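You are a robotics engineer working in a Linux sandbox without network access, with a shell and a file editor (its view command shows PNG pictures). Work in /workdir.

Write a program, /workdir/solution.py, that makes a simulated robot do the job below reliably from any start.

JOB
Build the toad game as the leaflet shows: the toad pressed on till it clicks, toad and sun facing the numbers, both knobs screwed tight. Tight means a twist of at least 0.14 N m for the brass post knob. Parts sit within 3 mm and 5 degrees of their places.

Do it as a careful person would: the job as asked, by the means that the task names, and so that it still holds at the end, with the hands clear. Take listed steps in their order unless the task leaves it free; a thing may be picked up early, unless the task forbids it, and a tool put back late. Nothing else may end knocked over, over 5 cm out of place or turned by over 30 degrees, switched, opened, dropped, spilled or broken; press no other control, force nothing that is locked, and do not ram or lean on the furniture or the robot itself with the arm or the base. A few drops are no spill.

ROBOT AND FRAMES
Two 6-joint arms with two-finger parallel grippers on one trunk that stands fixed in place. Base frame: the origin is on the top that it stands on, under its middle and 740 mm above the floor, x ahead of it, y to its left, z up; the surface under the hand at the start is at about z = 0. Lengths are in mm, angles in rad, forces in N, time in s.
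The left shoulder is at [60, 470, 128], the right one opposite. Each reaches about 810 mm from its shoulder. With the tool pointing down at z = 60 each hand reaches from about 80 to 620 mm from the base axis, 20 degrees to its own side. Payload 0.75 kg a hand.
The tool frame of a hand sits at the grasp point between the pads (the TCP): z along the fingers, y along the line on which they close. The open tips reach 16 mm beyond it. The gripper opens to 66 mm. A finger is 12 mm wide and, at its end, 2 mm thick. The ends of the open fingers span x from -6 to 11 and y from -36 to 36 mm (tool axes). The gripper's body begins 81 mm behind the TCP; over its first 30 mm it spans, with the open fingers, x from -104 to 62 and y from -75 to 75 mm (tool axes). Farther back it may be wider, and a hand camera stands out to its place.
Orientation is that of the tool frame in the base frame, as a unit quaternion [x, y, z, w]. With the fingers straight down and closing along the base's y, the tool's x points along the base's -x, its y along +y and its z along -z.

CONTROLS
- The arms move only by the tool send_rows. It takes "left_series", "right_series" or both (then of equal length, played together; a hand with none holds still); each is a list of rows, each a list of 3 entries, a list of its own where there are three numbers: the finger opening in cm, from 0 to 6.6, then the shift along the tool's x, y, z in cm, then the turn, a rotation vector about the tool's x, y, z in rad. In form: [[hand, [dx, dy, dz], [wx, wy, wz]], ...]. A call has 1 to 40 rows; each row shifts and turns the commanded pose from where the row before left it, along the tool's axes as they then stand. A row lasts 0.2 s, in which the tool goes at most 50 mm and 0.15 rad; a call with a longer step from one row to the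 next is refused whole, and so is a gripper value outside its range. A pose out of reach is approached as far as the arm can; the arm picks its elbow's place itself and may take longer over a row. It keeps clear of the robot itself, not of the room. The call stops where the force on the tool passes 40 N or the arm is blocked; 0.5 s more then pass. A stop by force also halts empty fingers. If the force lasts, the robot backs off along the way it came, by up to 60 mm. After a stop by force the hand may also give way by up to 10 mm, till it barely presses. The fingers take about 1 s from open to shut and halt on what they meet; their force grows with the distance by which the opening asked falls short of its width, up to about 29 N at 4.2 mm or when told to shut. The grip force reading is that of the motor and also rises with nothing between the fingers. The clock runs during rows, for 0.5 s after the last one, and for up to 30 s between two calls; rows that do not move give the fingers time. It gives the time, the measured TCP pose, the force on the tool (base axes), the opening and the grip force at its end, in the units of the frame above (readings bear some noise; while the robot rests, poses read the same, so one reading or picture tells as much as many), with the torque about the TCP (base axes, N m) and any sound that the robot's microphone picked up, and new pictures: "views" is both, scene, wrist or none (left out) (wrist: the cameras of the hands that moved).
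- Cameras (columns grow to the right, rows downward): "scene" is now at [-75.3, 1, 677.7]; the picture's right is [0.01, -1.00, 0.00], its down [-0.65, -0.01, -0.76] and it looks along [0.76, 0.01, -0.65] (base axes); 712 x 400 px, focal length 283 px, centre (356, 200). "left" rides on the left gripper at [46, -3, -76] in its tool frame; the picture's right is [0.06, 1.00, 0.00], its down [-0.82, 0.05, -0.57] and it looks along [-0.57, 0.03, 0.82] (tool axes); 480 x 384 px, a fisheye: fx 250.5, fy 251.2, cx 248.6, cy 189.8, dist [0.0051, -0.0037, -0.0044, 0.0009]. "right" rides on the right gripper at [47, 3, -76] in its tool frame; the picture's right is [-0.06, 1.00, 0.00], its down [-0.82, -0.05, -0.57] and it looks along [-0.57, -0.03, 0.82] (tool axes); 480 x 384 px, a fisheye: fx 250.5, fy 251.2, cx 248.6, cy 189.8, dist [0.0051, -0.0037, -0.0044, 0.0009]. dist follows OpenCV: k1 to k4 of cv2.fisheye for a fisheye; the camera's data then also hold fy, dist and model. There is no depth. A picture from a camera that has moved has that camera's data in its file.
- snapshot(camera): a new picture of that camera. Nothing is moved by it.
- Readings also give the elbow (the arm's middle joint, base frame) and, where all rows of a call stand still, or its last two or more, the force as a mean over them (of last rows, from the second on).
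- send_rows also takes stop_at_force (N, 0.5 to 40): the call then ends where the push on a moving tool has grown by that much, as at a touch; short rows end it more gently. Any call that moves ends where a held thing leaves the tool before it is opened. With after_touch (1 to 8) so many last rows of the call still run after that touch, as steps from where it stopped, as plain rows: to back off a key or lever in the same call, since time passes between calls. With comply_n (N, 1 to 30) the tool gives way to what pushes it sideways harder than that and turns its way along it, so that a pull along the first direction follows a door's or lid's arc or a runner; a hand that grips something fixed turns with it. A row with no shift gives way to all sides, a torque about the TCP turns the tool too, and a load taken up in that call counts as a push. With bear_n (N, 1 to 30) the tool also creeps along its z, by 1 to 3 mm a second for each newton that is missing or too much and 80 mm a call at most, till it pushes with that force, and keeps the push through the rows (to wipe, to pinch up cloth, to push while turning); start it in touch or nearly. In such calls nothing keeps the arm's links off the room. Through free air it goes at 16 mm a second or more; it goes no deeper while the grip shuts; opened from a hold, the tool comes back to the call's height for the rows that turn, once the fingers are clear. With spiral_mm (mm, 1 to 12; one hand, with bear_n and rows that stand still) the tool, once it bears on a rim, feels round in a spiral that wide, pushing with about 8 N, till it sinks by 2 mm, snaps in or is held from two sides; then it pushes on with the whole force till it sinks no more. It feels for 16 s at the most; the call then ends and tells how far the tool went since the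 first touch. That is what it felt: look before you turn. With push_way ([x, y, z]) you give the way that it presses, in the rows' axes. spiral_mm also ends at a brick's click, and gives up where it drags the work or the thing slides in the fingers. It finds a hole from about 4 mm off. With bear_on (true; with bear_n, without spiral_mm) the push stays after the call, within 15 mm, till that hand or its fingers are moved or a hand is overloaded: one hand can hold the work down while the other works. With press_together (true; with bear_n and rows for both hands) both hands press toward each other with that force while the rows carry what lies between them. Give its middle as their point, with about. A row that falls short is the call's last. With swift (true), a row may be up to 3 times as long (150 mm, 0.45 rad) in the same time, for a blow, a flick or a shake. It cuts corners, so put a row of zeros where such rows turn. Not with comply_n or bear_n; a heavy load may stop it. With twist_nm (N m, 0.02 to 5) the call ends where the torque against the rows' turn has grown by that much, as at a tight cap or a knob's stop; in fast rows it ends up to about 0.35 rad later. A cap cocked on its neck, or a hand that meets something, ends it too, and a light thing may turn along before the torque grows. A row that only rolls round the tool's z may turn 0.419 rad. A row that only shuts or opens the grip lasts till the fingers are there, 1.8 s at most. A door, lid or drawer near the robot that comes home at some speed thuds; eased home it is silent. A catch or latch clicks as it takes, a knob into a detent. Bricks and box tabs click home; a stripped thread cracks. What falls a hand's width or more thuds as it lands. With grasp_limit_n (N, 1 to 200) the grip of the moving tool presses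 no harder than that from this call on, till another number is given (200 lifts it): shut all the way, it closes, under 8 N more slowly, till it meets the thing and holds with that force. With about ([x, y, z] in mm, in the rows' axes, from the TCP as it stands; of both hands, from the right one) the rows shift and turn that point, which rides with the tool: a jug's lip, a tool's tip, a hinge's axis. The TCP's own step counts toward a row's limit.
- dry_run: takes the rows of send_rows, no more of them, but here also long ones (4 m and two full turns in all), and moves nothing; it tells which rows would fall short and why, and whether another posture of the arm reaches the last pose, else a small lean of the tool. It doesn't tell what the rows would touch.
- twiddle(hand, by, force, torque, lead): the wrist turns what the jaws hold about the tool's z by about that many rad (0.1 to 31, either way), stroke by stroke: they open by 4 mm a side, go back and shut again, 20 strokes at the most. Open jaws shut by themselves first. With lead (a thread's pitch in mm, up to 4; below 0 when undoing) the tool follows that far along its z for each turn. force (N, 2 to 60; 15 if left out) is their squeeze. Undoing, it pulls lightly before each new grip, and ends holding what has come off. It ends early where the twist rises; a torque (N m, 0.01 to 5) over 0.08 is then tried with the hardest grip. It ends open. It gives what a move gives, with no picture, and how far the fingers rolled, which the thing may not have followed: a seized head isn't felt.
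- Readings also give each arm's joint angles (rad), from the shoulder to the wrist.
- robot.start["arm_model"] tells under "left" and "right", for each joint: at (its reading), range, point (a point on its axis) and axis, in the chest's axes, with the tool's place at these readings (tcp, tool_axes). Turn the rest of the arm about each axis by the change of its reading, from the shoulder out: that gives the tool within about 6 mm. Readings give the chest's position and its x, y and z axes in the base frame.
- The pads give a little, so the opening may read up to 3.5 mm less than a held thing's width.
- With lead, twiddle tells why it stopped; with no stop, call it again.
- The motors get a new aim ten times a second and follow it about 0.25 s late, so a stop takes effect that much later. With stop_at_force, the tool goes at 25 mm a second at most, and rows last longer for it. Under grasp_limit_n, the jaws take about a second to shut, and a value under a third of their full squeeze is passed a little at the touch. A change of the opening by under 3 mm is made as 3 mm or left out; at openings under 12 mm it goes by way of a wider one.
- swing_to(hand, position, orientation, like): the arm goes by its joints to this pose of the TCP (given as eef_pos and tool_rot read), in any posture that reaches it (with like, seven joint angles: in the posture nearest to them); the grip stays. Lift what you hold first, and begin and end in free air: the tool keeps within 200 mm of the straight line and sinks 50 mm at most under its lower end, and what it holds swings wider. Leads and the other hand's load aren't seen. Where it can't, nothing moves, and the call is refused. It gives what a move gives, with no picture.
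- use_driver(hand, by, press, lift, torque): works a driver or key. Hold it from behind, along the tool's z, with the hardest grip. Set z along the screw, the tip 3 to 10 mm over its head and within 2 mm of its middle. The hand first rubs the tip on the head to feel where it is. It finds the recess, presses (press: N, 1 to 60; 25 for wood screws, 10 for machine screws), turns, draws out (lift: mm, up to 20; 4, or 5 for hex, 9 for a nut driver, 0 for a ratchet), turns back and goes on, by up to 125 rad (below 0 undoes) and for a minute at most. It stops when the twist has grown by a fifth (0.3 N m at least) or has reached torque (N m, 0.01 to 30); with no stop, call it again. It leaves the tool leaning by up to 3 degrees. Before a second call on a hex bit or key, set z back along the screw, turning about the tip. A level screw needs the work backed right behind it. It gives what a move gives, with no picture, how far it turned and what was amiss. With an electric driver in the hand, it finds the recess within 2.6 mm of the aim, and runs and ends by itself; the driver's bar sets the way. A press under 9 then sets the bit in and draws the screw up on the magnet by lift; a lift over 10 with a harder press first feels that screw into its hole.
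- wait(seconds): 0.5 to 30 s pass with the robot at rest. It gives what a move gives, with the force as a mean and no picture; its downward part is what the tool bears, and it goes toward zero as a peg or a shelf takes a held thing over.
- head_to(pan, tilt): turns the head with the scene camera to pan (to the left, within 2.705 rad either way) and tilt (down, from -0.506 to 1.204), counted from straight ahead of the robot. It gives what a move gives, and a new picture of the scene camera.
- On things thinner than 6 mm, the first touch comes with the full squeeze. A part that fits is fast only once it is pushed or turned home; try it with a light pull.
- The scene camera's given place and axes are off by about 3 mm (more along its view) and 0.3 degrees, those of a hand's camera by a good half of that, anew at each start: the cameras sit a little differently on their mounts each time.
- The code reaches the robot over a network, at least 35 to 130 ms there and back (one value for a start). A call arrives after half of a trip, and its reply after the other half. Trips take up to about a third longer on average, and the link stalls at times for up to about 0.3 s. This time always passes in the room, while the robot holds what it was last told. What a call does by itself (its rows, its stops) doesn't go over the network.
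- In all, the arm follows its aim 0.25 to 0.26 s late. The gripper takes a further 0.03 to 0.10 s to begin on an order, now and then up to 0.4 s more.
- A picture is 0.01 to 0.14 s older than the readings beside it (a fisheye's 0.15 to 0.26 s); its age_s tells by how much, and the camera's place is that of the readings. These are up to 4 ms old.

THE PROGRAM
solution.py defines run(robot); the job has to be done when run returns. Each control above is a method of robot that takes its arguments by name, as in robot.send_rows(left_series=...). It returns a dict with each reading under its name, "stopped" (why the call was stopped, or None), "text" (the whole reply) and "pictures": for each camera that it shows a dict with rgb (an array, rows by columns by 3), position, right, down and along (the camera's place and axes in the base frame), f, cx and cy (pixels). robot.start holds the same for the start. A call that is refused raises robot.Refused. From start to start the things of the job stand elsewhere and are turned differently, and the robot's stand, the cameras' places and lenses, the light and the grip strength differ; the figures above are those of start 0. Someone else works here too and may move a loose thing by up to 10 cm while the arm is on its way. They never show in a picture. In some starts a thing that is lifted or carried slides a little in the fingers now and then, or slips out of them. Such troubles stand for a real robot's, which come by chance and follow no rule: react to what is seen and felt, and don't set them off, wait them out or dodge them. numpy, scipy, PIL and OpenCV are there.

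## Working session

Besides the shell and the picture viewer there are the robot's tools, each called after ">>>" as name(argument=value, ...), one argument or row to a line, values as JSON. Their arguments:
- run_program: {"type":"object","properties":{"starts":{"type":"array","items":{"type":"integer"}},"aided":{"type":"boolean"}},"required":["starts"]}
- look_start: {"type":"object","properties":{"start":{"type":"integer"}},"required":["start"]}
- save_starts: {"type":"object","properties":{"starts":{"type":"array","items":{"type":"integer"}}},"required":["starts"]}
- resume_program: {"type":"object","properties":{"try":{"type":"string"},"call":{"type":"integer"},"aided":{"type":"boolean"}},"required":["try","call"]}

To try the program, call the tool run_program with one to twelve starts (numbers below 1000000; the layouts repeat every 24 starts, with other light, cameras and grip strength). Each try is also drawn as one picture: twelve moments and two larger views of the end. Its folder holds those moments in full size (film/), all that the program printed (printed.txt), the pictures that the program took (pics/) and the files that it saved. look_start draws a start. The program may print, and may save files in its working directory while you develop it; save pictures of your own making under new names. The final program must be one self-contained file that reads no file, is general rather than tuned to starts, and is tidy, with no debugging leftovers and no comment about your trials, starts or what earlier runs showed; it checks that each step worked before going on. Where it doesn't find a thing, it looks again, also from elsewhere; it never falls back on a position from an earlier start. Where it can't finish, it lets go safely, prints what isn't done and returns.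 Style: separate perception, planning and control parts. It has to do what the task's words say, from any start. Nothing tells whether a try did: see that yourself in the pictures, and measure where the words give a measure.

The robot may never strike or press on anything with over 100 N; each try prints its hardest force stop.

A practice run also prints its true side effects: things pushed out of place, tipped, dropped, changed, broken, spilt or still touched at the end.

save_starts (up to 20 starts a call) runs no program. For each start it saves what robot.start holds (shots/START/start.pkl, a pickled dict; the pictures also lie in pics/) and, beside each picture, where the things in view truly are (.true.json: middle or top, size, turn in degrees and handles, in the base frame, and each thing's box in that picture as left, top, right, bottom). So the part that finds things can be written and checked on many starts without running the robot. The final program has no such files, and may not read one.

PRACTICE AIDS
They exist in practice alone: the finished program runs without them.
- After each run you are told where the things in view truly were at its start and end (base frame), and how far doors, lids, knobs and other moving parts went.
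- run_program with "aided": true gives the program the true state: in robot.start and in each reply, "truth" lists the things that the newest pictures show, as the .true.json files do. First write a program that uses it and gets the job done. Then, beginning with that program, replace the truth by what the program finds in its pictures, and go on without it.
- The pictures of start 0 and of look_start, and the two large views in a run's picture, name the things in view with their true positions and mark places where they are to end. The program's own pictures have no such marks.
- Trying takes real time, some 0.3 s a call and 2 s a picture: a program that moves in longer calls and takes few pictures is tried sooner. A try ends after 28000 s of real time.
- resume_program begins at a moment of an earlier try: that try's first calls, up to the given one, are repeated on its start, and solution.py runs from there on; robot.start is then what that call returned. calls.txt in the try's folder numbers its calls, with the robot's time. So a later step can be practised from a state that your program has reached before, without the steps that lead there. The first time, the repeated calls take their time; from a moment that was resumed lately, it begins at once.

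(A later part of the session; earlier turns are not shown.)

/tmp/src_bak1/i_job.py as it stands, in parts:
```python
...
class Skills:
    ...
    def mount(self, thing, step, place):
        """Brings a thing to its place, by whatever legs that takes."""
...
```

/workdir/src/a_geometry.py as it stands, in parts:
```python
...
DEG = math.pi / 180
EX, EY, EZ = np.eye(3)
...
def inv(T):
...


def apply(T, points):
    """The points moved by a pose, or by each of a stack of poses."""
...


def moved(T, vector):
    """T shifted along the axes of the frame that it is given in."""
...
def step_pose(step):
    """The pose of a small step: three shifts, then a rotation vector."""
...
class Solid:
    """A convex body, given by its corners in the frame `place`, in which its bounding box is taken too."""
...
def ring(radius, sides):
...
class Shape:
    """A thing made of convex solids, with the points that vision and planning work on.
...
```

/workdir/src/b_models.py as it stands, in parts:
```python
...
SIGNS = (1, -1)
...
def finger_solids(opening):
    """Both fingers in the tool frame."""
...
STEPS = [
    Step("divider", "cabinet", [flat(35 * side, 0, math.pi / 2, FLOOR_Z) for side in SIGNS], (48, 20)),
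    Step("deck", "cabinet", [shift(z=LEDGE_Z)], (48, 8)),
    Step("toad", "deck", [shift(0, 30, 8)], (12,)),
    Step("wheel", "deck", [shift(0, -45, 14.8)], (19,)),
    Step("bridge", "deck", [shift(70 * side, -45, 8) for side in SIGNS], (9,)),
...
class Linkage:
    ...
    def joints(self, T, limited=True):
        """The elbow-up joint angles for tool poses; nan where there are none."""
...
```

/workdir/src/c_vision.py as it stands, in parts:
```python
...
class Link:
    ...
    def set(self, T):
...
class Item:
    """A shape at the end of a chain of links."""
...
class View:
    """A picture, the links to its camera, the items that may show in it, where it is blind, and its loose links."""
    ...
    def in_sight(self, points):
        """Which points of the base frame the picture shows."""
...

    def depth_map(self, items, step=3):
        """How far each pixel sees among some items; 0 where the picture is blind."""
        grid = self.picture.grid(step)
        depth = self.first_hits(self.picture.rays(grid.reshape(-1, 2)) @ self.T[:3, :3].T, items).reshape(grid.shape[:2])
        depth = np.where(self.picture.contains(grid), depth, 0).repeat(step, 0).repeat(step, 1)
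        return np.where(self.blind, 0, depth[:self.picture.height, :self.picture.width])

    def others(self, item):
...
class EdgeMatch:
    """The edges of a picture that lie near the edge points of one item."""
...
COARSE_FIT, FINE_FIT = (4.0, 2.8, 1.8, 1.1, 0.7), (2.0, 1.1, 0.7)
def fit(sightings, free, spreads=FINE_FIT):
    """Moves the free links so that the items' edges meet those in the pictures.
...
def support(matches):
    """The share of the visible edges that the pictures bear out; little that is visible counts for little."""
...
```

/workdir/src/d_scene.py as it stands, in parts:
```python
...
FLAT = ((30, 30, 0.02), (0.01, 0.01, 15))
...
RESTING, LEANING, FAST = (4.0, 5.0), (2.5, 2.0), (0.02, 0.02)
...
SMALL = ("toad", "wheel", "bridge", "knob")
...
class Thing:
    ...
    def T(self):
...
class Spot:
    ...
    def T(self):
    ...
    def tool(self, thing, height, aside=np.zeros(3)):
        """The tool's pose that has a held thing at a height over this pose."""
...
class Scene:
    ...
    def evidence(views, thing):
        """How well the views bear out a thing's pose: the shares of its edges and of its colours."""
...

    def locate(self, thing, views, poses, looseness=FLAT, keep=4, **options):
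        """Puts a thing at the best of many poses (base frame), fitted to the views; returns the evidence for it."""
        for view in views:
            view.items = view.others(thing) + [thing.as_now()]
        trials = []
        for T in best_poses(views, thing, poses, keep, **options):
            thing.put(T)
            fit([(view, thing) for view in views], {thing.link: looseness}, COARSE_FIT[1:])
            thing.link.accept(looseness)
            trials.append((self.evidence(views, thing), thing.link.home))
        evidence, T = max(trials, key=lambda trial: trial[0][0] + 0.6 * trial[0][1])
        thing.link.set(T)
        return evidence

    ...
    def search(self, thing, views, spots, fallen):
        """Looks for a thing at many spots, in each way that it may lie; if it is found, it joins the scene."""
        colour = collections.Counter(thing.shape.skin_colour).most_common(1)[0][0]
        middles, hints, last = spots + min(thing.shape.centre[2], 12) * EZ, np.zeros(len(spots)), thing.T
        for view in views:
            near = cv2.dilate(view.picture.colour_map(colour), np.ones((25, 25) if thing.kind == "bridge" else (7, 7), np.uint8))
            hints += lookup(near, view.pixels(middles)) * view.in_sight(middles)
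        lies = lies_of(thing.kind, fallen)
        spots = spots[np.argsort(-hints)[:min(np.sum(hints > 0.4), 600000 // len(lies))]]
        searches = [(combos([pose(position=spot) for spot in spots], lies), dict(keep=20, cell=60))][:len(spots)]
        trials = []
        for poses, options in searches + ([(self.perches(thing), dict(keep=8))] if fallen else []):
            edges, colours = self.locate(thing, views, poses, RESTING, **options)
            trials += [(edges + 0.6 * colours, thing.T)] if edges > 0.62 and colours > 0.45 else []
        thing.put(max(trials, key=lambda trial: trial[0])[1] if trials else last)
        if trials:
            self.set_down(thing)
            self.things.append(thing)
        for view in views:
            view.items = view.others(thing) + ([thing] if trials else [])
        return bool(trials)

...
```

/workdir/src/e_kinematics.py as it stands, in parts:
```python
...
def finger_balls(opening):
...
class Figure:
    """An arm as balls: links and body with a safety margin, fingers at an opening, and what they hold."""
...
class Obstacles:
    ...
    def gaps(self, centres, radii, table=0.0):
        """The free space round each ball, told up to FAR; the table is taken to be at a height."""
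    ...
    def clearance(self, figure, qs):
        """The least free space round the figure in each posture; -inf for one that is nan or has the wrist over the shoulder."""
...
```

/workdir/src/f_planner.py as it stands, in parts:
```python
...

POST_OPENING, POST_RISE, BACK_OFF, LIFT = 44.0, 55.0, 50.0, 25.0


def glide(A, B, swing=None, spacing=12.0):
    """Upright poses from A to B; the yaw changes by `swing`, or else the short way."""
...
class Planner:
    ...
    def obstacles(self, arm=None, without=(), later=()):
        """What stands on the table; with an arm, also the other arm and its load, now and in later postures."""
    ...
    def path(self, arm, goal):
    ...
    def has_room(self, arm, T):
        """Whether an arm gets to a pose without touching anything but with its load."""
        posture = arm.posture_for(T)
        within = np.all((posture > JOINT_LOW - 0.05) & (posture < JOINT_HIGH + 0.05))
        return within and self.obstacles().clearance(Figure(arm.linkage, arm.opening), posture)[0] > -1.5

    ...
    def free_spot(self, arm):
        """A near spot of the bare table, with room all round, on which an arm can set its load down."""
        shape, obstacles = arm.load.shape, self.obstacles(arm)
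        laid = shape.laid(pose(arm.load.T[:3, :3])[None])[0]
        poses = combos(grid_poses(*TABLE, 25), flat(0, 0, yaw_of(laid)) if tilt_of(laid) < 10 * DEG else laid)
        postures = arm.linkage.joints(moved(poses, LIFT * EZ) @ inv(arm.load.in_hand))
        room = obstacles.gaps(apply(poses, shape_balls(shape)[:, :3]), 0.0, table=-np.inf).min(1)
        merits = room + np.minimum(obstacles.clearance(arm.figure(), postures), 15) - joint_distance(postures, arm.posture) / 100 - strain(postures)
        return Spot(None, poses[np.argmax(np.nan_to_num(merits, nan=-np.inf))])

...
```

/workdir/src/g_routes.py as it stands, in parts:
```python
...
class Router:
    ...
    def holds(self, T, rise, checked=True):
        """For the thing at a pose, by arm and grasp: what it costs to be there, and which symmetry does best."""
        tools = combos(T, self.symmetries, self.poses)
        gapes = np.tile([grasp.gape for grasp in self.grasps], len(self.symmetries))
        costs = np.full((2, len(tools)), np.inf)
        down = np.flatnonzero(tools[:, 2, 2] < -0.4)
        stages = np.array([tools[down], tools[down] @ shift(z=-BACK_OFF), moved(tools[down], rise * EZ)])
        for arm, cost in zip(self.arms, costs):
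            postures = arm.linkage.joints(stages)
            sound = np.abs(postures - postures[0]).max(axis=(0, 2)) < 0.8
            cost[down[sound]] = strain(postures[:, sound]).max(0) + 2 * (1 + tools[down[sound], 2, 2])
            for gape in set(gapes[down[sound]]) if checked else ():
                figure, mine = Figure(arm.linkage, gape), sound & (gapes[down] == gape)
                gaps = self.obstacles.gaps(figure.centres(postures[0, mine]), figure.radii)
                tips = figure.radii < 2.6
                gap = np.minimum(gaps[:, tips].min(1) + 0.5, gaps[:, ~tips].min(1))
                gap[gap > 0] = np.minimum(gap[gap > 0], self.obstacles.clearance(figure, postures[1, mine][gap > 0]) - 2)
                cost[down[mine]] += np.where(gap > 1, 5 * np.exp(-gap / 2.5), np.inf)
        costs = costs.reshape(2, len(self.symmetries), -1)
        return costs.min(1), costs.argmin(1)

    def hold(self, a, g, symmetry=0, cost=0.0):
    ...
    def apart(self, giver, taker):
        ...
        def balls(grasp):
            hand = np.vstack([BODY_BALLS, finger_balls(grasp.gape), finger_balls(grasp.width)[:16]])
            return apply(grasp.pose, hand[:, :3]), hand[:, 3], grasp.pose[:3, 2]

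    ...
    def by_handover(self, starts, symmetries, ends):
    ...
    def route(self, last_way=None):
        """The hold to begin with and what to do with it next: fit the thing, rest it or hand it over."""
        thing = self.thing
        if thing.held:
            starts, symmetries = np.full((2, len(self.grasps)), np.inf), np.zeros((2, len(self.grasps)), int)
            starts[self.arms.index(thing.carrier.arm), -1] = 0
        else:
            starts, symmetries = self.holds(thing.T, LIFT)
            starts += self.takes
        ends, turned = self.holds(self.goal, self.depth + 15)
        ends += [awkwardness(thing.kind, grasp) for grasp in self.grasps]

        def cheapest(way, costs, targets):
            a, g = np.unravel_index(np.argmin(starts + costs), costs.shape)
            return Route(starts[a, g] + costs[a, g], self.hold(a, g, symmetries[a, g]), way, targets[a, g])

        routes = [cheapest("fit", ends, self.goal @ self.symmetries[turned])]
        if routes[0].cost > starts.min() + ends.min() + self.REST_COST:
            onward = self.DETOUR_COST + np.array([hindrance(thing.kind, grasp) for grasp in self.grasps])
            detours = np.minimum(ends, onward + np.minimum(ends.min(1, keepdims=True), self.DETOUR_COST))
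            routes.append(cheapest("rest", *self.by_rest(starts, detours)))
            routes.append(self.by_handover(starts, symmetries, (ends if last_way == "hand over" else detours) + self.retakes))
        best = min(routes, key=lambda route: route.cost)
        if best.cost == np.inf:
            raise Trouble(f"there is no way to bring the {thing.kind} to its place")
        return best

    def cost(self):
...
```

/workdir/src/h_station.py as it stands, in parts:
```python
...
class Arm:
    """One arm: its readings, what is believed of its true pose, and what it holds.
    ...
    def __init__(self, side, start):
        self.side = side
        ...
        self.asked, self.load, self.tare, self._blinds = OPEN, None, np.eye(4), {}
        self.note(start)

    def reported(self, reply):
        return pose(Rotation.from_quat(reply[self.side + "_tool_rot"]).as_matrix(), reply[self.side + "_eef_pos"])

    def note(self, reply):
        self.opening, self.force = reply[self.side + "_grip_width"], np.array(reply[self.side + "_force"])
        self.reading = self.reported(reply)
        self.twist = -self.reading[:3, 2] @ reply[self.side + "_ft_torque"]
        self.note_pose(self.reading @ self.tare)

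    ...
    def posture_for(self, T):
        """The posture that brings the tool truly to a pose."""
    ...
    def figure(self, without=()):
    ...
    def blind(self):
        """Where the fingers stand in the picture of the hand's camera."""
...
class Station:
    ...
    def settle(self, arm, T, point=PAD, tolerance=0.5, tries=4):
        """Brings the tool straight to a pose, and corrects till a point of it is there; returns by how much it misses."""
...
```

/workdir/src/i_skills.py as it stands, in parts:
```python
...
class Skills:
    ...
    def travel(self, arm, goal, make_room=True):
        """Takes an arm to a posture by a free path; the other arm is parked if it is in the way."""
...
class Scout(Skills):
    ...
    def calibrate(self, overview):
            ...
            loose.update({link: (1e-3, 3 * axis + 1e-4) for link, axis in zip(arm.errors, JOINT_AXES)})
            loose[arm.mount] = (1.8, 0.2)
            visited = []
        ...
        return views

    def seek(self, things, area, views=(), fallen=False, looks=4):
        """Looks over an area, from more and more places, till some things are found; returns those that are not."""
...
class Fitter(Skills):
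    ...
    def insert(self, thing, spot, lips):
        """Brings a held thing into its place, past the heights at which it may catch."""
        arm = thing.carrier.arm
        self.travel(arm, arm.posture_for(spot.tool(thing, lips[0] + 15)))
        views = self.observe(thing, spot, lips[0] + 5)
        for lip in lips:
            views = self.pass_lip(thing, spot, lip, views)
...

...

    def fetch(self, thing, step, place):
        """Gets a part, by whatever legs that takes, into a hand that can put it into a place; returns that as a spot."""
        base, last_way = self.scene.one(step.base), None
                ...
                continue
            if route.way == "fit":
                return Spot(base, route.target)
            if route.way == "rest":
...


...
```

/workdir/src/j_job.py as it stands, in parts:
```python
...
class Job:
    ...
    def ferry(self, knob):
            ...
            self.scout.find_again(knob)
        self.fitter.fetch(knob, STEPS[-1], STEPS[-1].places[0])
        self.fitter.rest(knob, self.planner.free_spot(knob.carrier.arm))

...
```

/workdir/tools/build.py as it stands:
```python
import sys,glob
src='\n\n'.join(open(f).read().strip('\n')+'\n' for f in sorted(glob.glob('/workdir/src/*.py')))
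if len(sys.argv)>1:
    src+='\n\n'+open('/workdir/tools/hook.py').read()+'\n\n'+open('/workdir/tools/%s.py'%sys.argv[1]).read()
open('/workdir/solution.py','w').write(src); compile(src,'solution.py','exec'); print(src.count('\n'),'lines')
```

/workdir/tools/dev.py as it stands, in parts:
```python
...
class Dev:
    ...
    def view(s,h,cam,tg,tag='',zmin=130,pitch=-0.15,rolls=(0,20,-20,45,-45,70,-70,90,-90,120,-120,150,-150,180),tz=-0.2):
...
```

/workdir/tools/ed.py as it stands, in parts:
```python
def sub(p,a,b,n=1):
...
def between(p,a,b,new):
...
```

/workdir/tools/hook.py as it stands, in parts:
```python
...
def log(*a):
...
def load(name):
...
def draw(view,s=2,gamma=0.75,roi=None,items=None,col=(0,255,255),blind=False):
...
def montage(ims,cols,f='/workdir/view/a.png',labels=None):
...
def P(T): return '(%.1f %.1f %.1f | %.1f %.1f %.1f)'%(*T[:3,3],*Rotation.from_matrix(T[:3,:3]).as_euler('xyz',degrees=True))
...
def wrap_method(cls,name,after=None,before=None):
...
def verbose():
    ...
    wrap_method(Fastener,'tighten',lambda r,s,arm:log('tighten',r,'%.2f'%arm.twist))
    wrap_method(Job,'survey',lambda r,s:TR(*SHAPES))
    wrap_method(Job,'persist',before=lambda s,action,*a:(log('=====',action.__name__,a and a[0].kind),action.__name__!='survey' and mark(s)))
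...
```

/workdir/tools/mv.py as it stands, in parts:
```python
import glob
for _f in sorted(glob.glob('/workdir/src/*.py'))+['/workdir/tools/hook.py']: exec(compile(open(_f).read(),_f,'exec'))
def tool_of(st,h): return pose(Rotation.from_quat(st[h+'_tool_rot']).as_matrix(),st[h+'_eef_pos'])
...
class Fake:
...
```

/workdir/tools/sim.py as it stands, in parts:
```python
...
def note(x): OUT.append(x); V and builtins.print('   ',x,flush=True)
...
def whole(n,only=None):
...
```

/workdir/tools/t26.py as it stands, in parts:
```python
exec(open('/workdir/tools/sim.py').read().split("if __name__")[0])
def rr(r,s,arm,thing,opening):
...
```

```bash
cd /workdir; cp -r src /tmp/src_bak6; python3 - <<'E'
import sys; sys.path.insert(0,'/workdir/tools')
from ed import *
between('b_models.py','def finger_solids(opening):','@functools.cache\ndef hand_shape','''def finger_solids(opening):
    """Both fingers in the tool frame."""
    def inner(z):
        return 0.089 * (16 - z)

    ends = ((-1.6, 16, 1.85), (8.3, 16, 1.85), (22.8, -56, 26.5), (-26, -56, 16))
    blade = [(x, inner(z) + t, z) for x, z, thickness in ends for t in (0, thickness)]
    lobe = [(17.5 + x, inner(z - 51) + t, z - 51) for x, z in ring(9.3, 12) for t in (0, 18)]
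    root = [(x, y, z) for x in (-19, 18) for z in (-80, -58) for y in (inner(z), 25)]
    return [Solid(np.add(corners, (0, opening / 2, 0)) * (1, side, 1), "dark", edges=corners is blade)
            for corners in (blade, lobe, root) for side in SIGNS]


''')
E
cat tools/ed.py; grep -n "def finger_solids" -A22 src/b_models.py; sed -n 1,22p src/e_kinematics.py
```

```text
def sub(p,a,b,n=1):
    p='/workdir/src/'+p if '/' not in p else p
    s=open(p).read(); assert s.count(a)>=1,(p,a); open(p,'w').write(s.replace(a,b) if n==0 else s.replace(a,b,n))
def between(p,a,b,new):
    p='/workdir/src/'+p if '/' not in p else p
    s=open(p).read(); i=s.index(a); j=s.index(b,i) if b else len(s); open(p,'w').write(s[:i]+new+s[j:])
111:def finger_solids(opening):
112-    """Both fingers in the tool frame."""
113-    def inner(z):
114-        return 0.089 * (16 - z)
115-
116-    ends = ((-1.6, 16, 1.85), (8.3, 16, 1.85), (22.8, -56, 26.5), (-26, -56, 16))
117-    blade = [(x, inner(z) + t, z) for x, z, thickness in ends for t in (0, thickness)]
118-    lobe = [(17.5 + x, inner(z - 51) + t, z - 51) for x, z in ring(9.3, 12) for t in (0, 18)]
119-    root = [(x, y, z) for x in (-19, 18) for z in (-80, -58) for y in (inner(z), 25)]
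120-    return [Solid(np.add(corners, (0, opening / 2, 0)) * (1, side, 1), "dark", edges=corners is blade)
121-            for corners in (blade, lobe, root) for side in SIGNS]
122-
123-
124-@functools.cache
125-def hand_shape(opening):
126-    body = [((-22, 28), (-72, 72), (-112, -80)), ((-30, 24), (-30, 30), (-225, -112)), ((-104, -30), (-23, 23), (-148, -104))]
127-    return Shape(finger_solids(opening) + [box(*ranges, "dark", edges=False) for ranges in body], 3.0)
128-
129-
130-SUN = lathe([(18.5, 3), (18.5, 3.05)], "yellow", shift(z=57.5) @ turn(EX, math.pi / 2))
131-LUGS = [box((54 * a, 66 * a), (y + 3.6 * b, y + 9.6 * b), (TRAY_Z, 19), "pale")
132-        for ys in RACKS.values() for y in ys for a in SIGNS for b in SIGNS]
133-BARS = [box((30 * side, 40 * side), (-25, 125), (TRAY_Z, DECK_REST_Z), "pale") for side in SIGNS]
# =============================================================================
# PLANNING: kinematics, clearance and paths
# =============================================================================
def balls_along(start, end, radius):
    count = math.ceil(norm(np.subtract(end, start)) / (1.1 * radius)) + 1
    return [(*centre, radius) for centre in np.linspace(start, end, count)]


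UPPER_BALLS = np.array(balls_along((0, 0, 70), (0, 0, 260), 25) + balls_along((10, 0, 295), UPPER_ARM, 38))
FOREARM_BALLS = np.array(balls_along((0, 0, 30), (0, 0, 60), 38) + balls_along((0, 0, 90), (0, 0, 180), 25)
                         + balls_along((0, 0, 210), (0, 0, 300), 38))
BODY_BALLS = np.array(balls_along((0, 0, -170), (0, 0, -130), 38) + balls_along((3, -52, -97), (3, 52, -97), 29)
                      + [(-78, 0, -126, 34), (-48, 0, -126, 22), (50, 0, -79, 17), (32, 0, -82, 13)])
FINGER_BALLS = np.array([(x, 0.1 * (14 - z) + radius, z, radius) for z, xs, radius in (
    (14, (-4, 0.5, 5, 9.5), 1.8), (10, (-4, 1, 6, 10.5), 2.0), (5, (-3.5, 1.5, 6.5, 11), 2.5), (-1, (-3, 4.5, 12), 3.2),
    (-8, (-3, 4.5, 12), 4.0), (-16, (-5, 4, 13), 5.0), (-26, (-7, 4, 15), 6.2), (-38, (-10, 3, 16), 7.8),
    (-52, (-14, 3, 21), 9.5), (-68, (-7, 12), 11.5)) for x in xs])


def finger_balls(opening):
    return np.vstack([(FINGER_BALLS + (0, opening / 2, 0, 0)) * (1, side, 1, 1) for side in SIGNS])
```

```bash
cd /workdir; python3 - <<'E'
import sys; sys.path.insert(0,'/workdir/tools')
from ed import *
between('e_kinematics.py','FINGER_BALLS = ','def finger_balls','''FINGER_BALLS = np.array([(x, 0.1 * (14 - z) + radius, z, radius) for z, xs, radius in (
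    (14, (-2.5, 1.2, 4.8, 8.5), 1.8), (10, (-3.5, 0.7, 4.8, 9), 2.0), (5, (-3.5, 0.7, 4.8, 9), 2.5), (-1, (-4.5, 2.2, 9), 3.4),
    (-8, (-5.5, 2, 9.5), 4.4), (-16, (-7.5, 1.2, 10), 5.6), (-26, (-9.5, 0.5, 10.5), 7.0), (-38, (-12, 0, 12), 8.7),
    (-52, (-15, 1, 17), 10.5), (-68, (-9, 9), 11.5)) for x in xs])


''')
sub('g_routes.py','finger_balls(grasp.width)[:16]','finger_balls(grasp.width)')
sub('h_station.py','''        self.note(start)

''','''        self.note(start)
        self.sight_fingers()

    def sight_fingers(self):
        """Finds the camera's true place on the hand from the fingers' edges in its picture."""
        fingers = Item(Shape(finger_solids(self.opening), 1.5), [])
        matches = fit([(View(self.picture, [self.mount], [fingers]), fingers)], {self.mount: (2.5, 0.2)}, (11, 8, 5.6, *COARSE_FIT))
        self.mount.set(self.mount.T if support(matches) > 0.55 else self.nominal_mount)

''')
sub('i_skills.py','loose[arm.mount] = (1.8, 0.2)','loose[arm.mount] = (0.45, 0.2)')
# search: enough of the thing has to be in sight
sub('c_vision.py','''    def depth_map(self''','''    def share_shown(self, item):
        """The share of an item that neither lies out of the picture nor behind something else."""
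        bare = View(self.picture, self.chain, self.others(item), self.blind)
        return bare.in_sight(apply(item.T, item.shape.centre + 0.85 * (item.shape.point[::5] - item.shape.centre))).mean()

    def depth_map(self''')
sub('d_scene.py','''    def locate(self, thing, views, poses, looseness=FLAT, keep=4, **options):
        """Puts a thing at the best of many poses (base frame), fitted to the views; returns the evidence for it."""''','''    def locate(self, thing, views, poses, looseness=FLAT, keep=4, least_shown=0.0, **options):
        """Puts a thing at the best of many poses (base frame) at which enough of it shows; returns the evidence for it."""''')
sub('d_scene.py','''            trials.append((self.evidence(views, thing), thing.link.home))''','''            shown = not least_shown or any(view.share_shown(thing) > least_shown for view in views)
            trials.append((self.evidence(views, thing) if shown else (0, 0), thing.link.home))''')
sub('d_scene.py','self.locate(thing, views, poses, RESTING, **options)','self.locate(thing, views, poses, RESTING, least_shown=0.45, **options)')
# lenient margins for what is held already
sub('g_routes.py','''        gapes = np.tile([grasp.gape for grasp in self.grasps], len(self.symmetries))
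''','''        gapes = np.tile([grasp.gape for grasp in self.grasps], len(self.symmetries))
        margins = np.tile(np.where(self.retakes < np.inf, 1.0, -GRAZE), len(self.symmetries))
''')
sub('g_routes.py','''                gap = np.minimum(gaps[:, tips].min(1) + 0.5, gaps[:, ~tips].min(1))
                gap[gap > 0] = np.minimum(gap[gap > 0], self.obstacles.clearance(figure, postures[1, mine][gap > 0]) - 2)
                cost[down[mine]] += np.where(gap > 1, 5 * np.exp(-gap / 2.5), np.inf)
''','''                gap = np.minimum(gaps[:, tips].min(1) + 0.5, gaps[:, ~tips].min(1))
                free = gap > margins[down[mine]]
                gap[free] = np.minimum(gap[free], self.obstacles.clearance(figure, postures[1, mine][free]) - 2)
                cost[down[mine]] += np.where(gap > margins[down[mine]], np.minimum(5 * np.exp(-gap / 2.5), 4.5 - gap / 2), np.inf).clip(0)
''')
sub('g_routes.py','''            routes.append(self.by_handover(starts, symmetries, (ends if last_way == "hand over" else detours) + self.retakes))''','''            again = np.minimum(ends, detours + 2 * self.DETOUR_COST * (last_way == "hand over"))
            routes.append(self.by_handover(starts, symmetries, again + self.retakes))''')
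sub('f_planner.py','''POST_OPENING, POST_RISE, BACK_OFF, LIFT = 44.0, 55.0, 50.0, 25.0
''','''POST_OPENING, POST_RISE, BACK_OFF, LIFT = 44.0, 55.0, 50.0, 25.0
# How far a hand that holds a thing otherwise than planned may seem to reach into what it sets it on.
GRAZE = 2.5
''')
sub('f_planner.py','Figure(arm.linkage, arm.opening), posture)[0] > -1.5','Figure(arm.linkage, arm.opening), posture)[0] > -2 * GRAZE')
sub('i_skills.py','''        self.travel(arm, arm.posture_for(spot.tool(thing, lips[0] + 15)))
''','''        self.travel(arm, arm.posture_for(spot.tool(thing, lips[0] + 15)))
        self.station.settle(arm, spot.tool(thing, lips[0] + 15), tolerance=1.5, tries=3)
''')
sub('/workdir/tools/hook.py','''    wrap_method(Job,'survey',''','''    wrap_method(Station,'settle',lambda r,s,arm,T,*a,**k:r>1.5*k.get('tolerance',.5) and log('settle miss',arm.side,'%.1f'%r,np.round(arm.T[:3,3]-T[:3,3],1),arm.force,'q',np.round(arm.posture,2),'dq',np.round(1e3*(arm.posture-arm.posture_for(T))),'bias',np.round(1e3*arm.bias)))
    wrap_method(Job,'survey',''')
E
cat > /tmp/t2.py <<'E'
exec(open('/workdir/tools/mv.py').read())
R=[];ims=[]
for n in sorted(int(x) for x in os.listdir('shots') if x.isdigit()):
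  st=Fake(n).start
  for side in ('left','right'):
    a=Arm(side,st); it=Item(Shape(finger_solids(a.opening),1.5),[]); v=View(a.picture,[a.mount],[it]); m=EdgeMatch(v,it); m.seek(2); R.append(support([m]))
    if n in (5,):
        im=draw(v,2,0.5,items=[]); cs,_=cv2.findContours(cv2.resize(a.blind(),None,fx=2,fy=2,interpolation=0),cv2.RETR_LIST,cv2.CHAIN_APPROX_NONE); cv2.drawContours(im,cs,-1,(0,0,255),1); ims.append(im[200:])
print(np.sort(R)[:8]); montage(ims,2)
E
python3 /tmp/t2.py; cat tools/sim.py | head -80; cat tools/all.sh
```

```text
[0.74 0.78 0.78 0.79 0.79 0.79 0.79 0.79]
# kinematic stand-in for the robot: tests planning and control flow without vision
exec(open('/workdir/tools/mv.py').read())
class Kin:
    class Refused(Exception): pass
    def __init__(s,n):
        s.start=pickle.load(open(f'/workdir/shots/{n}/start.pkl','rb')); s.sides=('left','right'); s.t=0; s.n=0; s.pics=0
        s.L={h:Linkage(np.add(s.start['chest position'],s.start['arm_model'][h]['point'][1])) for h in s.sides}
        s.cmd={h:tool_of(s.start,h) for h in s.sides}; s.q={h:s.L[h].joints(s.cmd[h],False) for h in s.sides}; s.w={h:66.0 for h in s.sides}; s.width={h:23.8 for h in s.sides}; s.twist=0; s.turns=0
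    def go(s,h):
        q=s.L[h].joints(s.cmd[h],False); a=Arm.__new__(Arm); a.linkage=s.L[h]; a.bias=0; sag,fr=a.lags(q); q=q+sag; s.q[h]=np.clip(s.q[h],q-fr,q+fr)
        if np.any(s.q[h]<JOINT_LOW-0.12) or np.any(s.q[h]>JOINT_HIGH+0.12): s.bad.add('%s %s'%(h,np.round(s.q[h],1)))
    bad=set()
    def reply(s,text='',stopped=None):
        r=dict(text=text,stopped=stopped,t=s.t); s.n+=1
        for h in s.sides:
            T=s.L[h].tool(s.q[h]); r.update({h+'_eef_pos':T[:3,3],h+'_tool_rot':Rotation.from_matrix(T[:3,:3]).as_quat(),h+'_grip_width':s.w[h],h+'_force':[0,0,0],h+'_ft_torque':-s.twist*T[:3,2]})
        return r
    def wait(s,seconds): s.t+=seconds; return s.reply()
    def head_to(s,**k): return s.reply()
    def swing_to(s,hand,position,orientation,like): s.cmd[hand]=pose(Rotation.from_quat(orientation).as_matrix(),position); s.go(hand); s.t+=1; return s.reply()
    def send_rows(s,left_series=None,right_series=None,**k):
        for h,rows in zip(s.sides,(left_series,right_series)):
            for w,d,r in rows or ():
                assert norm(d)<=5 and norm(r)<=(0.15 if norm(d)+norm(r[:2])>0 else 0.419) and 0<=w<=6.6,(w,d,r)
                s.cmd[h]=s.cmd[h]@step_pose(np.r_[np.multiply(d,10),r]); s.go(h); s.w[h]=10*w if w else s.width[h]
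        s.t+=0.5+0.2*len(left_series or right_series); stop=None
        if 'twist_nm' in k:
            s.turns+=1
            if s.turns%10 in (9,0): stop='twist'; s.twist=0.3
        return s.reply('heard: snap' if 'bear_n' in k else '',stop)
def world(n):
    R=Kin(n); st=Station(R,Scene()); J=Job(st,Planner(st.scene,st.arms)); DEV['J']=J; R.bad=set()
    J.scene.things=[Thing(k,T) for k,T,tilt in layout(n)]
    for t in J.scene.things:
        if t.kind not in FURNITURE+('leaflet',):
            o=[u for u in J.scene.all('board tray','deck tray') if np.all(np.abs(apply(inv(u.T),t.middle)[:2])<(127,147))]
            if o: t.pass_to(o[0],SETTLED)
    J.parts=J.scene.all(*[s.kind for s in STEPS]); J.site=J.planner.work_site()
    for s in STEPS: J.open_places[s.kind]=J.open_places[s.kind][:len(J.scene.all(s.kind))]
    return J,R
def _look(s,arm=None):
    s.robot.pics+=1; s.robot.t+=1; arm=arm or s.arms[0]
    return View(arm.picture,arm.chain+[arm.mount],[t.as_now() for t in s.scene.things],arm.blind(),arm.free)
Station.look=_look; Scene.refine=lambda *a,**k:[]; Scene.evidence=staticmethod(lambda *a:(0.9,0.9)); Scene.locate=lambda *a,**k:(0.9,0.9); Scene.find_near=lambda *a:True
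wrap_method(Fitter,'take',before=lambda s,th,hold:s.station.robot.width.update({hold.arm.side:hold.grasp.width}))
wrap_method(Fastener,'stroke',lambda r,s,arm,k,spot,gently:k.put(spot.T@shift(z=1)))
wrap_method(Fitter,'check_seat',before=lambda s,th,spot:th.put(spot.T))
OUT=[]
def note(x): OUT.append(x); V and builtins.print('   ',x,flush=True)
V=False; G['print']=lambda *a:note('!!'+' '.join(map(str,a)))
wrap_method(Planner,'next_pull',lambda r,s,goal:note('pull%d/c%.0f'%(len(r[0]),s.crowding(r[0]).max())))
wrap_method(Fitter,'take',before=lambda s,th,hold:note('%s:%s%s'%(th.kind[:4],hold.arm.side[0].upper(),'h' if th.held else '')+(' '+G2(hold.grasp)+P(th.T) if V else '')))
wrap_method(Fitter,'observe',lambda r,s,*a,**k:len(r)<1+k.get('count',2) and note('views%d'%len(r)))
wrap_method(Fastener,'screw',lambda r,s,k,spot:0)
wrap_method(Planner,'roll_room',lambda r,s,arm,*a:min(r[0]+r[1],9)<4 and note('room%.1f'%(r[0]+r[1])))
Job.ATTEMPTS=2
def whole(n,only=None):
    J,R=world(n); OUT.clear(); t0=time.time()
    try:
        J.persist(J.set_cabinet)
        for step in STEPS if only is None else ():
            J.take_step(step)
        J.clear_hands()
    except Trouble as e: note('STOP')
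    builtins.print(n,np.round(J.site[:2,3]),' '.join(OUT),'| calls',R.n+R.pics,'pics',R.pics,'t %.0f cpu %.0f'%(R.t,time.time()-t0),list(R.bad)[:3] or '',flush=True)
    return J
if __name__=='__main__':
    V='v' in sys.argv
    for n in [int(a) for a in sys.argv[1:] if a.isdigit()]: whole(n,'drag' if 'drag' in sys.argv else None)
(python3 tools/sim.py $(seq 0 2 23) > /tmp/s1.txt 2>&1 &  python3 tools/sim.py $(seq 1 2 23) > /tmp/s2.txt 2>&1; wait); cat /tmp/s1.txt /tmp/s2.txt | sort -n | sed -E 's/(room[0-9.]+ )(room[0-9.]+ )+/\1../g; s/pull[0-9]+\/c[0-9]+ //g; s/Trouble: there is no way to bring the/NOWAY/g; s/ to its place//g'
```

```bash
cd /workdir; python3 - <<'E'
import sys; sys.path.insert(0,'/workdir/tools')
from ed import *
sub('g_routes.py','np.minimum(5 * np.exp(-gap / 2.5), 4.5 - gap / 2), np.inf).clip(0)','5 * np.exp(-gap.clip(0) / 2.5), np.inf)')
sub('/workdir/tools/sim.py','OUT=[]\n','''RNG=np.random.default_rng(int(os.environ.get('SEED',0)))
def _jolt(r,s,th,hold):
    g=th.carrier.link; g.set(g.T@step_pose(RNG.normal(size=6)*np.r_[1.2,0.2,1.5,0.5*DEG,(3 if th.kind in SMALL else 1.5)*DEG,0.5*DEG]))
wrap_method(Fitter,'take',_jolt)
OUT=[]
''')
E
time bash tools/all.sh > /tmp/all.txt; cut -c1-330 /tmp/all.txt
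```

```text
Still running in the background as job /tmp/bash_jobs.1000/b8e79cbf5045 (pid 3925).
```

View /workdir/view/a.png

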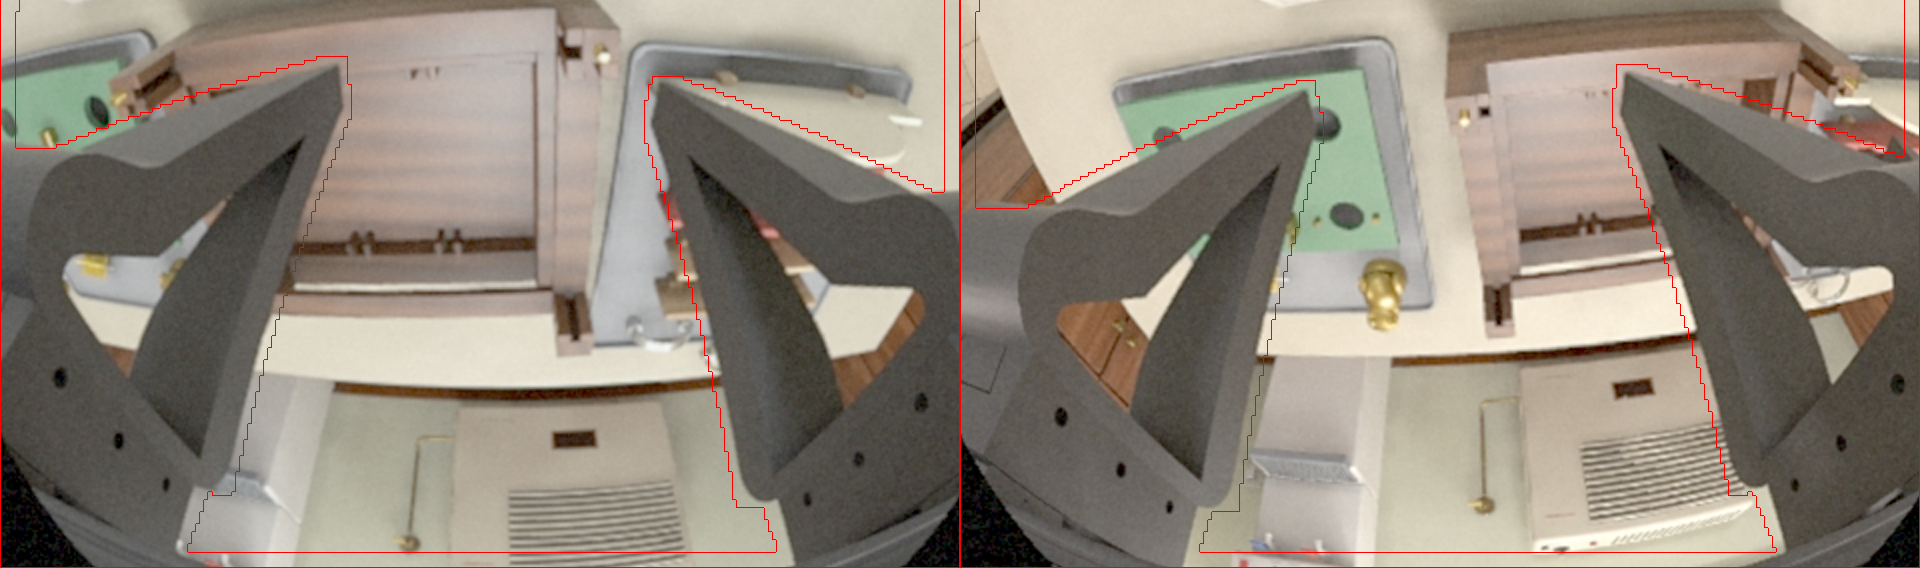

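```bash
cat /tmp/all.txt | cut -c1-400
```

```text
0 [430.  11.] divi:L divi:L divi:Rh deck:R knob:R knob:L views1 toad:R whee:R views1 whee:R brid:L brid:L sun :L side:L side:L side:Rh knob:R room2.9 knob:L | calls 618 pics 205 t 984 cpu 49 
1 [430. -45.] divi:L divi:L divi:Rh deck:R knob:R knob:L views1 toad:R whee:R brid:L brid:L brid:R sun :L side:L side:L side:Rh knob:R room3.0 knob:L | calls 653 pics 212 t 1090 cpu 55 
2 [470. -43.] divi:L divi:L divi:Rh deck:R knob:R knob:L knob:L toad:R whee:R brid:L brid:L brid:R sun :L side:L side:L side:Rh knob:L knob:R room3.0 | calls 659 pics 215 t 1119 cpu 74 
3 [430. -44.] divi:L divi:L divi:Rh deck:R knob:R knob:L views1 toad:R whee:R brid:L brid:L brid:R sun :L side:L side:L side:Rh knob:R knob:L | calls 630 pics 207 t 1033 cpu 53 
4 [440.  55.] divi:L divi:L deck:R knob:R knob:L knob:L toad:R whee:R whee:L brid:L brid:L sun :L side:L side:L side:Rh knob:L room3.1 knob:R room3.1 | calls 660 pics 216 t 1093 cpu 78 
5 [430.  56.] divi:L divi:L deck:R knob:R knob:L toad:R toad:L whee:R brid:L brid:L sun :L side:L side:L side:Rh knob:L room3.0 knob:R | calls 622 pics 206 t 1022 cpu 55 
6 [430.  60.] divi:L divi:L deck:R knob:R knob:L toad:R whee:R whee:L brid:L brid:L sun :L side:L side:L side:Rh knob:L room3.1 knob:R room2.8 | calls 637 pics 209 t 1074 cpu 64 
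7 [430.  12.] divi:L divi:L deck:R knob:R knob:L !!Trouble: the knob sits askew in the hand. !!Trouble: the knob sits askew in the hand. STOP | calls 180 pics 72 t 306 cpu 19 
8 [430. -45.] divi:L divi:L divi:Rh deck:R knob:R knob:L views1 toad:R whee:R brid:L brid:L brid:R sun :L side:L side:L side:Rh knob:L room0.7 | calls 523 pics 186 t 877 cpu 30 
9 [430.  69.] divi:L divi:L deck:R knob:R knob:L toad:R toad:L whee:R whee:L brid:L brid:L sun :L side:L side:L side:Rh knob:L knob:R room2.9 | calls 653 pics 213 t 1095 cpu 64 
10 [430.  50.] divi:L divi:L deck:R knob:R knob:L views1 toad:R whee:R brid:L brid:L sun :L side:L side:L side:Rh knob:L knob:R room2.8 | calls 608 pics 202 t 993 cpu 51 
11 [430.  12.] divi:L divi:L divi:Rh deck:R knob:R knob:L views1 toad:R whee:R brid:L brid:L sun :L side:L side:L side:Rh knob:R room2.9 knob:L | calls 591 pics 198 t 972 cpu 47 
12 [430.   6.] divi:L divi:L divi:Rh deck:R knob:R knob:L views1 toad:R views1 toad:R whee:R brid:L brid:L sun :L side:L side:L side:Rh knob:R room2.9 knob:L | calls 620 pics 205 t 1027 cpu 55 
13 [430. -44.] divi:L divi:L divi:Rh deck:R knob:R knob:L views1 toad:R whee:R brid:L brid:L brid:R sun :L side:L side:L side:Rh knob:L knob:R room3.5 | calls 643 pics 209 t 1096 cpu 54 
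14 [430. -43.] divi:L divi:L divi:Rh deck:R knob:R knob:L knob:L views1 toad:R whee:R brid:L brid:L brid:R sun :L side:L side:L side:Rh knob:R knob:L | calls 657 pics 214 t 1084 cpu 87 
15 [430.  54.] divi:L divi:L deck:R knob:R knob:L toad:R whee:R whee:L brid:L brid:L sun :L side:L side:L side:Rh knob:L knob:R | calls 627 pics 208 t 1026 cpu 62 
16 [430.  76.] divi:L divi:L deck:R knob:R knob:L toad:R whee:R whee:L brid:L brid:L sun :L side:L side:L side:Rh knob:L knob:R room2.9 | calls 625 pics 208 t 1019 cpu 59 
17 [430. -50.] divi:L divi:L divi:Rh deck:R knob:R knob:L knob:L toad:R whee:R brid:L brid:L brid:R sun :L side:L side:L side:Rh knob:R room2.8 knob:L room0.2 | calls 661 pics 215 t 1112 cpu 81 
18 [430.  40.] divi:L divi:L deck:R knob:R knob:L toad:R whee:R brid:L brid:L sun :L side:L side:L side:Rh knob:L knob:L knob:R | calls 623 pics 206 t 1050 cpu 56 
19 [430. -42.] divi:L divi:L divi:Rh deck:R knob:R knob:L knob:L toad:R brid:L brid:L brid:R sun :L side:L side:L side:Rh knob:L knob:R room2.8 | calls 639 pics 203 t 1078 cpu 87 
20 [430.  -4.] divi:L divi:L deck:R knob:R knob:L views1 toad:R whee:R brid:L brid:L sun :L side:L side:L side:Rh knob:R room2.9 knob:L | calls 610 pics 203 t 1003 cpu 42 
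21 [430.  13.] divi:L divi:L deck:R knob:R knob:L toad:R whee:R brid:L brid:L sun :L side:L side:L side:Rh knob:L knob:R room0.8 | calls 605 pics 203 t 994 cpu 49 
22 [430. -45.] divi:L divi:L divi:Rh deck:R knob:R knob:L views1 toad:R whee:R brid:L brid:L brid:R sun :L side:L side:L side:Rh knob:R room3.0 knob:L | calls 624 pics 206 t 1036 cpu 57 
23 [430. -42.] divi:L divi:L divi:Rh deck:R knob:R knob:L views1 toad:R whee:R brid:L brid:L brid:R sun :L side:L side:L side:Rh knob:R knob:L room2.9 | calls 641 pics 209 t 1060 cpu 55 
```

```bash
cd /workdir; cat > /tmp/t3.py <<'E'
__name__='x'
exec(open('/workdir/tools/sim.py').read())
V=True
def hr(r,s,arm,T):
    if not r:
        q=arm.posture_for(T); note('has_room %s %s %s %.1f'%(P(T),np.round(q,2),P(arm.load.T),s.obstacles().clearance(Figure(arm.linkage,arm.opening),q)[0]))
wrap_method(Planner,'has_room',hr)
wrap_method(Planner,'free_spot',lambda r,s,arm:note('free '+P(r.T)))
for n in (1,3,5): V=False; whole(n)
V=True; whole(7)
E
timeout 500 python3 /tmp/t3.py | tail -22 | cut -c1-250
```

```text
1 [430. -45.] pull23/c6 pull24/c5 pull14/c0 divi:L divi:L divi:Rh deck:R knob:R knob:L free (595.0 450.0 0.0 | 0.0 0.0 119.8) views1 toad:R whee:R brid:L brid:L brid:R sun :L side:L side:L side:Rh knob:R room3.0 knob:L | calls 653 pics 212 t 1090 cpu
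3 [430. -44.] pull13/c0 divi:L divi:L divi:Rh deck:R knob:R knob:L free (595.0 450.0 0.0 | 0.0 0.0 -60.6) views1 toad:R whee:R brid:L brid:L brid:R sun :L side:L side:L side:Rh knob:R knob:L | calls 630 pics 207 t 1033 cpu 55 
5 [430.  56.] pull5/c0 divi:L divi:L deck:R knob:R knob:L free (295.0 300.0 0.0 | 0.0 0.0 134.2) toad:R toad:L whee:R brid:L brid:L sun :L side:L side:L side:Rh knob:L room3.0 knob:R | calls 622 pics 206 t 1022 cpu 56 
    pull17/c16
    pull15/c15
    divi:L pad[ 0  0 34] lean15 w6(536.0 305.0 5.0 | 0.0 0.0 90.0)
    divi:L pad[ 0  0 34] lean30 w6(582.0 305.0 5.0 | 0.0 0.0 90.0)
    deck:R pad[ 0 30 17] lean22 w14(456.0 -281.0 23.0 | 0.0 0.0 90.0)
    knob:R pad[ 2 -2 13] lean30 w25(576.0 -381.0 5.0 | 0.0 0.0 90.0)
    knob:L pad[ 3 -1 12] lean0 w25(365.0 50.0 66.0 | 0.0 0.0 135.0)
    free (295.0 200.0 0.0 | 0.0 0.0 135.1)
    has_room (295.6 199.0 20.1 | -179.8 0.2 120.0) [ 0.85  0.22  2.03  0.01  0.89 -0.2 ] (295.1 200.1 25.0 | -0.0 0.0 135.1) -6.9
    !!Trouble: the knob sits askew in the hand.
    free (295.0 200.0 0.0 | 0.0 0.0 135.1)
    has_room (295.6 199.0 20.1 | -179.8 0.2 120.0) [ 0.85  0.22  2.03  0.01  0.89 -0.2 ] (295.1 200.1 25.0 | -0.0 0.0 135.1) -6.9
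    !!Trouble: the knob sits askew in the hand.
    STOP
7 [430.  12.] pull17/c16 pull15/c15 divi:L pad[ 0  0 34] lean15 w6(536.0 305.0 5.0 | 0.0 0.0 90.0) divi:L pad[ 0  0 34] lean30 w6(582.0 305.0 5.0 | 0.0 0.0 90.0) deck:R pad[ 0 30 17] lean22 w14(456.0 -281.0 23.0 | 0.0 0.0 90.0) knob:R pad[ 2 -2 13] l
```

```bash
cd /workdir; python3 - <<'E'
import sys; sys.path.insert(0,'/workdir/tools')
from ed import *
sub('f_planner.py','postures = arm.linkage.joints(moved(poses, LIFT * EZ) @ inv(arm.load.in_hand))','postures = arm.linkage.joints(moved(poses, 12 * EZ) @ inv(arm.load.in_hand))')
sub('f_planner.py','merits = room + np.minimum(obstacles.clearance(arm.figure(), postures), 15)','merits = room + 5 * np.minimum(obstacles.clearance(arm.figure(), postures), 11)')
sub('i_skills.py','''    def fetch(self, thing, step, place):
        """Gets a part, by whatever legs that takes, into a hand that can put it into a place; returns that as a spot."""''','''    def fetch(self, thing, step, place, bearer=None):
        """Gets a part, by whatever legs that takes, into a hand that can put it into a place, or into a bearer's; returns the spot."""''')
sub('i_skills.py','''            if route.way == "fit":
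''','''            if route.way == "fit" or route.way == "rest" and route.hold.arm is bearer:
''')
sub('j_job.py','self.fitter.fetch(knob, STEPS[-1], STEPS[-1].places[0])','self.fitter.fetch(knob, STEPS[-1], STEPS[-1].places[0], bearer=self.station.arms[0])')
E
(python3 tools/sim.py 7 2 > /tmp/s1.txt & python3 tools/sim.py 17 4 > /tmp/s2.txt; wait); cat /tmp/s1.txt /tmp/s2.txt | cut -c1-330; python3 tools/build.py x_full
```

```text
7 [430.  12.] pull17/c16 pull15/c15 divi:L divi:L deck:R knob:R knob:L toad:R whee:R brid:L brid:L sun :L side:L side:L side:Rh knob:L knob:R room2.5 | calls 608 pics 203 t 993 cpu 58 
2 [470. -43.] pull19/c1 pull20/c15 divi:L divi:L divi:Rh deck:R knob:R knob:L toad:R whee:R brid:L brid:L brid:R sun :L side:L side:L side:Rh knob:L knob:R | calls 640 pics 210 t 1079 cpu 97 
17 [430. -50.] pull18/c8 pull17/c3 divi:L divi:L divi:Rh deck:R knob:R knob:L toad:R whee:R brid:L brid:L brid:R sun :L side:L side:L side:Rh knob:R room3.0 knob:L | calls 644 pics 210 t 1094 cpu 107 
4 [440.  55.] pull24/c7 pull25/c3 pull10/c0 divi:L divi:L deck:R knob:R knob:L toad:R whee:R whee:L brid:L brid:L sun :L side:L side:L side:Rh knob:L room3.0 knob:R | calls 642 pics 211 t 1076 cpu 91 
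2895 lines
```

>>> run_program(
  starts=[129,122],
  aided=true,
)

```text
start 129: the program ran to its end; ended at 785 s after 484 calls; force stops 0; side effects: none; picture: runs/044_start129/film.png
truly, at the start (base frame, mm): toad game cabinet middle [480.0, 74.0, 59.0], turned -178.0 degrees; cream sun board middle [405.0, 382.0, 58.0], turned 86.0 degrees; red side board middle [451.0, 378.0, 32.0], turned 86.0 degrees; red side board middle [497.0, 375.0, 32.0], turned 86.0 degrees; pale divider middle [543.0, 371.0, 28.0], turned 86.0 degrees; pale divider middle [589.0, 368.0, 28.0], turned 86.0 degrees; green deck middle [494.0, -232.0, 40.0], turned 87.0 degrees; yellow paddle wheel middle [639.0, -240.0, 16.0], turned 87.0 degrees; chrome bridge middle [637.0, 304.0, 23.0], turned 86.0 degrees; chrome bridge middle [643.0, 450.0, 23.0], turned -124.0 degrees; brass toad middle [647.0, -158.0, 34.0], turned 87.0 degrees; brass post knob middle [638.0, -400.0, 9.0], turned -13.0 degrees; brass post knob middle [466.0, -403.0, 9.0], turned -165.0 degrees; toad game leaflet middle [194.0, -55.0, 133.0], turned 96.0 degrees; grey parts tray middle [544.0, -235.0, 12.0], turned 87.0 degrees; grey parts tray middle [527.0, 372.0, 10.0], turned 86.0 degrees
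truly, at the end (base frame, mm): toad game cabinet middle [430.0, 77.0, 59.0], turned 94.0 degrees; cream sun board middle [406.0, 383.0, 58.0], turned 86.0 degrees; red side board middle [452.0, 379.0, 32.0], turned 86.0 degrees; red side board middle [497.0, 376.0, 32.0], turned 86.0 degrees; pale divider middle [431.0, 42.0, 33.0], turned -177.0 degrees; green deck middle [430.0, 77.0, 75.0], turned 93.0 degrees; yellow paddle wheel middle [639.0, -240.0, 16.0], turned 87.0 degrees; chrome bridge middle [637.0, 305.0, 23.0], turned 86.0 degrees; chrome bridge middle [644.0, 451.0, 23.0], turned -124.0 degrees; brass toad middle [423.0, 47.0, 95.0], turned 179.0 degrees; brass post knob middle [293.0, 274.0, 9.0], turned -25.0 degrees; brass post knob middle [466.0, -403.0, 9.0], turned -165.0 degrees; grey parts tray middle [528.0, 374.0, 10.0], turned 86.0 degrees; grey parts tray middle [544.0, -235.0, 12.0], turned 87.0 degrees
[428] Trouble: the hand did not get round the toad.
[443] Trouble: the hand did not get round the toad.
[458] Trouble: the hand did not get round the toad.
[476] Trouble: the hand did not get round the toad.
[476] Stopped there were too many troubles with one step
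[484] open {'toad': 1, 'wheel': 1, 'bridge': 2, 'sun board': 1, 'side board': 2, 'knob': 2} calls 484 t 785 real 961

start 122: the program ran to its end; ended at 1984 s after 1358 calls; force stops 0; side effects: none; picture: runs/044_start122/film.png
truly, at the start (base frame, mm): toad game cabinet middle [575.0, -43.0, 59.0], turned -158.0 degrees; cream sun board middle [398.0, 255.0, 58.0], turned 90.0 degrees; red side board middle [444.0, 255.0, 32.0], turned 90.0 degrees; red side board middle [490.0, 255.0, 32.0], turned 90.0 degrees; pale divider middle [536.0, 255.0, 28.0], turned 90.0 degrees; pale divider middle [582.0, 255.0, 28.0], turned 90.0 degrees; green deck middle [472.0, -341.0, 40.0], turned 90.0 degrees; yellow paddle wheel middle [531.0, -499.0, 11.0], turned 0.0 degrees; chrome bridge middle [635.0, 195.0, 23.0], turned 90.0 degrees; chrome bridge middle [634.0, 328.0, 23.0], turned -157.0 degrees; brass toad middle [621.0, -259.0, 34.0], turned 90.0 degrees; brass post knob middle [652.0, -502.0, 9.0], turned -54.0 degrees; brass post knob middle [612.0, -354.0, 14.0], turned 178.0 degrees; toad game leaflet middle [226.0, -128.0, 133.0], turned 80.0 degrees; grey parts tray middle [522.0, -341.0, 12.0], turned 90.0 degrees
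truly, at the end (base frame, mm): toad game cabinet middle [465.0, -44.0, 59.0], turned 90.0 degrees; cream sun board middle [366.0, -43.0, 119.0], turned 90.0 degrees; red side board middle [465.0, 77.0, 93.0], turned 180.0 degrees; red side board middle [464.0, -166.0, 93.0], turned 0.0 degrees; green deck middle [466.0, -43.0, 75.0], turned 90.0 degrees; yellow paddle wheel middle [511.0, -44.0, 84.0], turned 90.0 degrees; chrome bridge middle [510.0, -113.0, 84.0], turned 90.0 degrees; chrome bridge middle [511.0, 26.0, 84.0], turned 90.0 degrees; brass toad middle [439.0, -43.0, 95.0], turned 90.0 degrees; brass post knob middle [365.0, 81.0, 115.0], turned -9.0 degrees; brass post knob middle [364.0, -168.0, 115.0], turned 168.0 degrees; grey parts tray middle [522.0, -341.0, 12.0], turned 90.0 degrees; grey parts tray middle [524.0, 266.0, 10.0], turned 91.0 degrees; toad game leaflet middle [225.0, -128.0, 133.0], turned 80.0 degrees
[148] Trouble: the divider sits askew in the hand.
[461] Trouble: the toad is not where it was.
[909] Trouble: the left arm finds no free path.
[1358] open {} calls 1358 t 1984 real 2828
```

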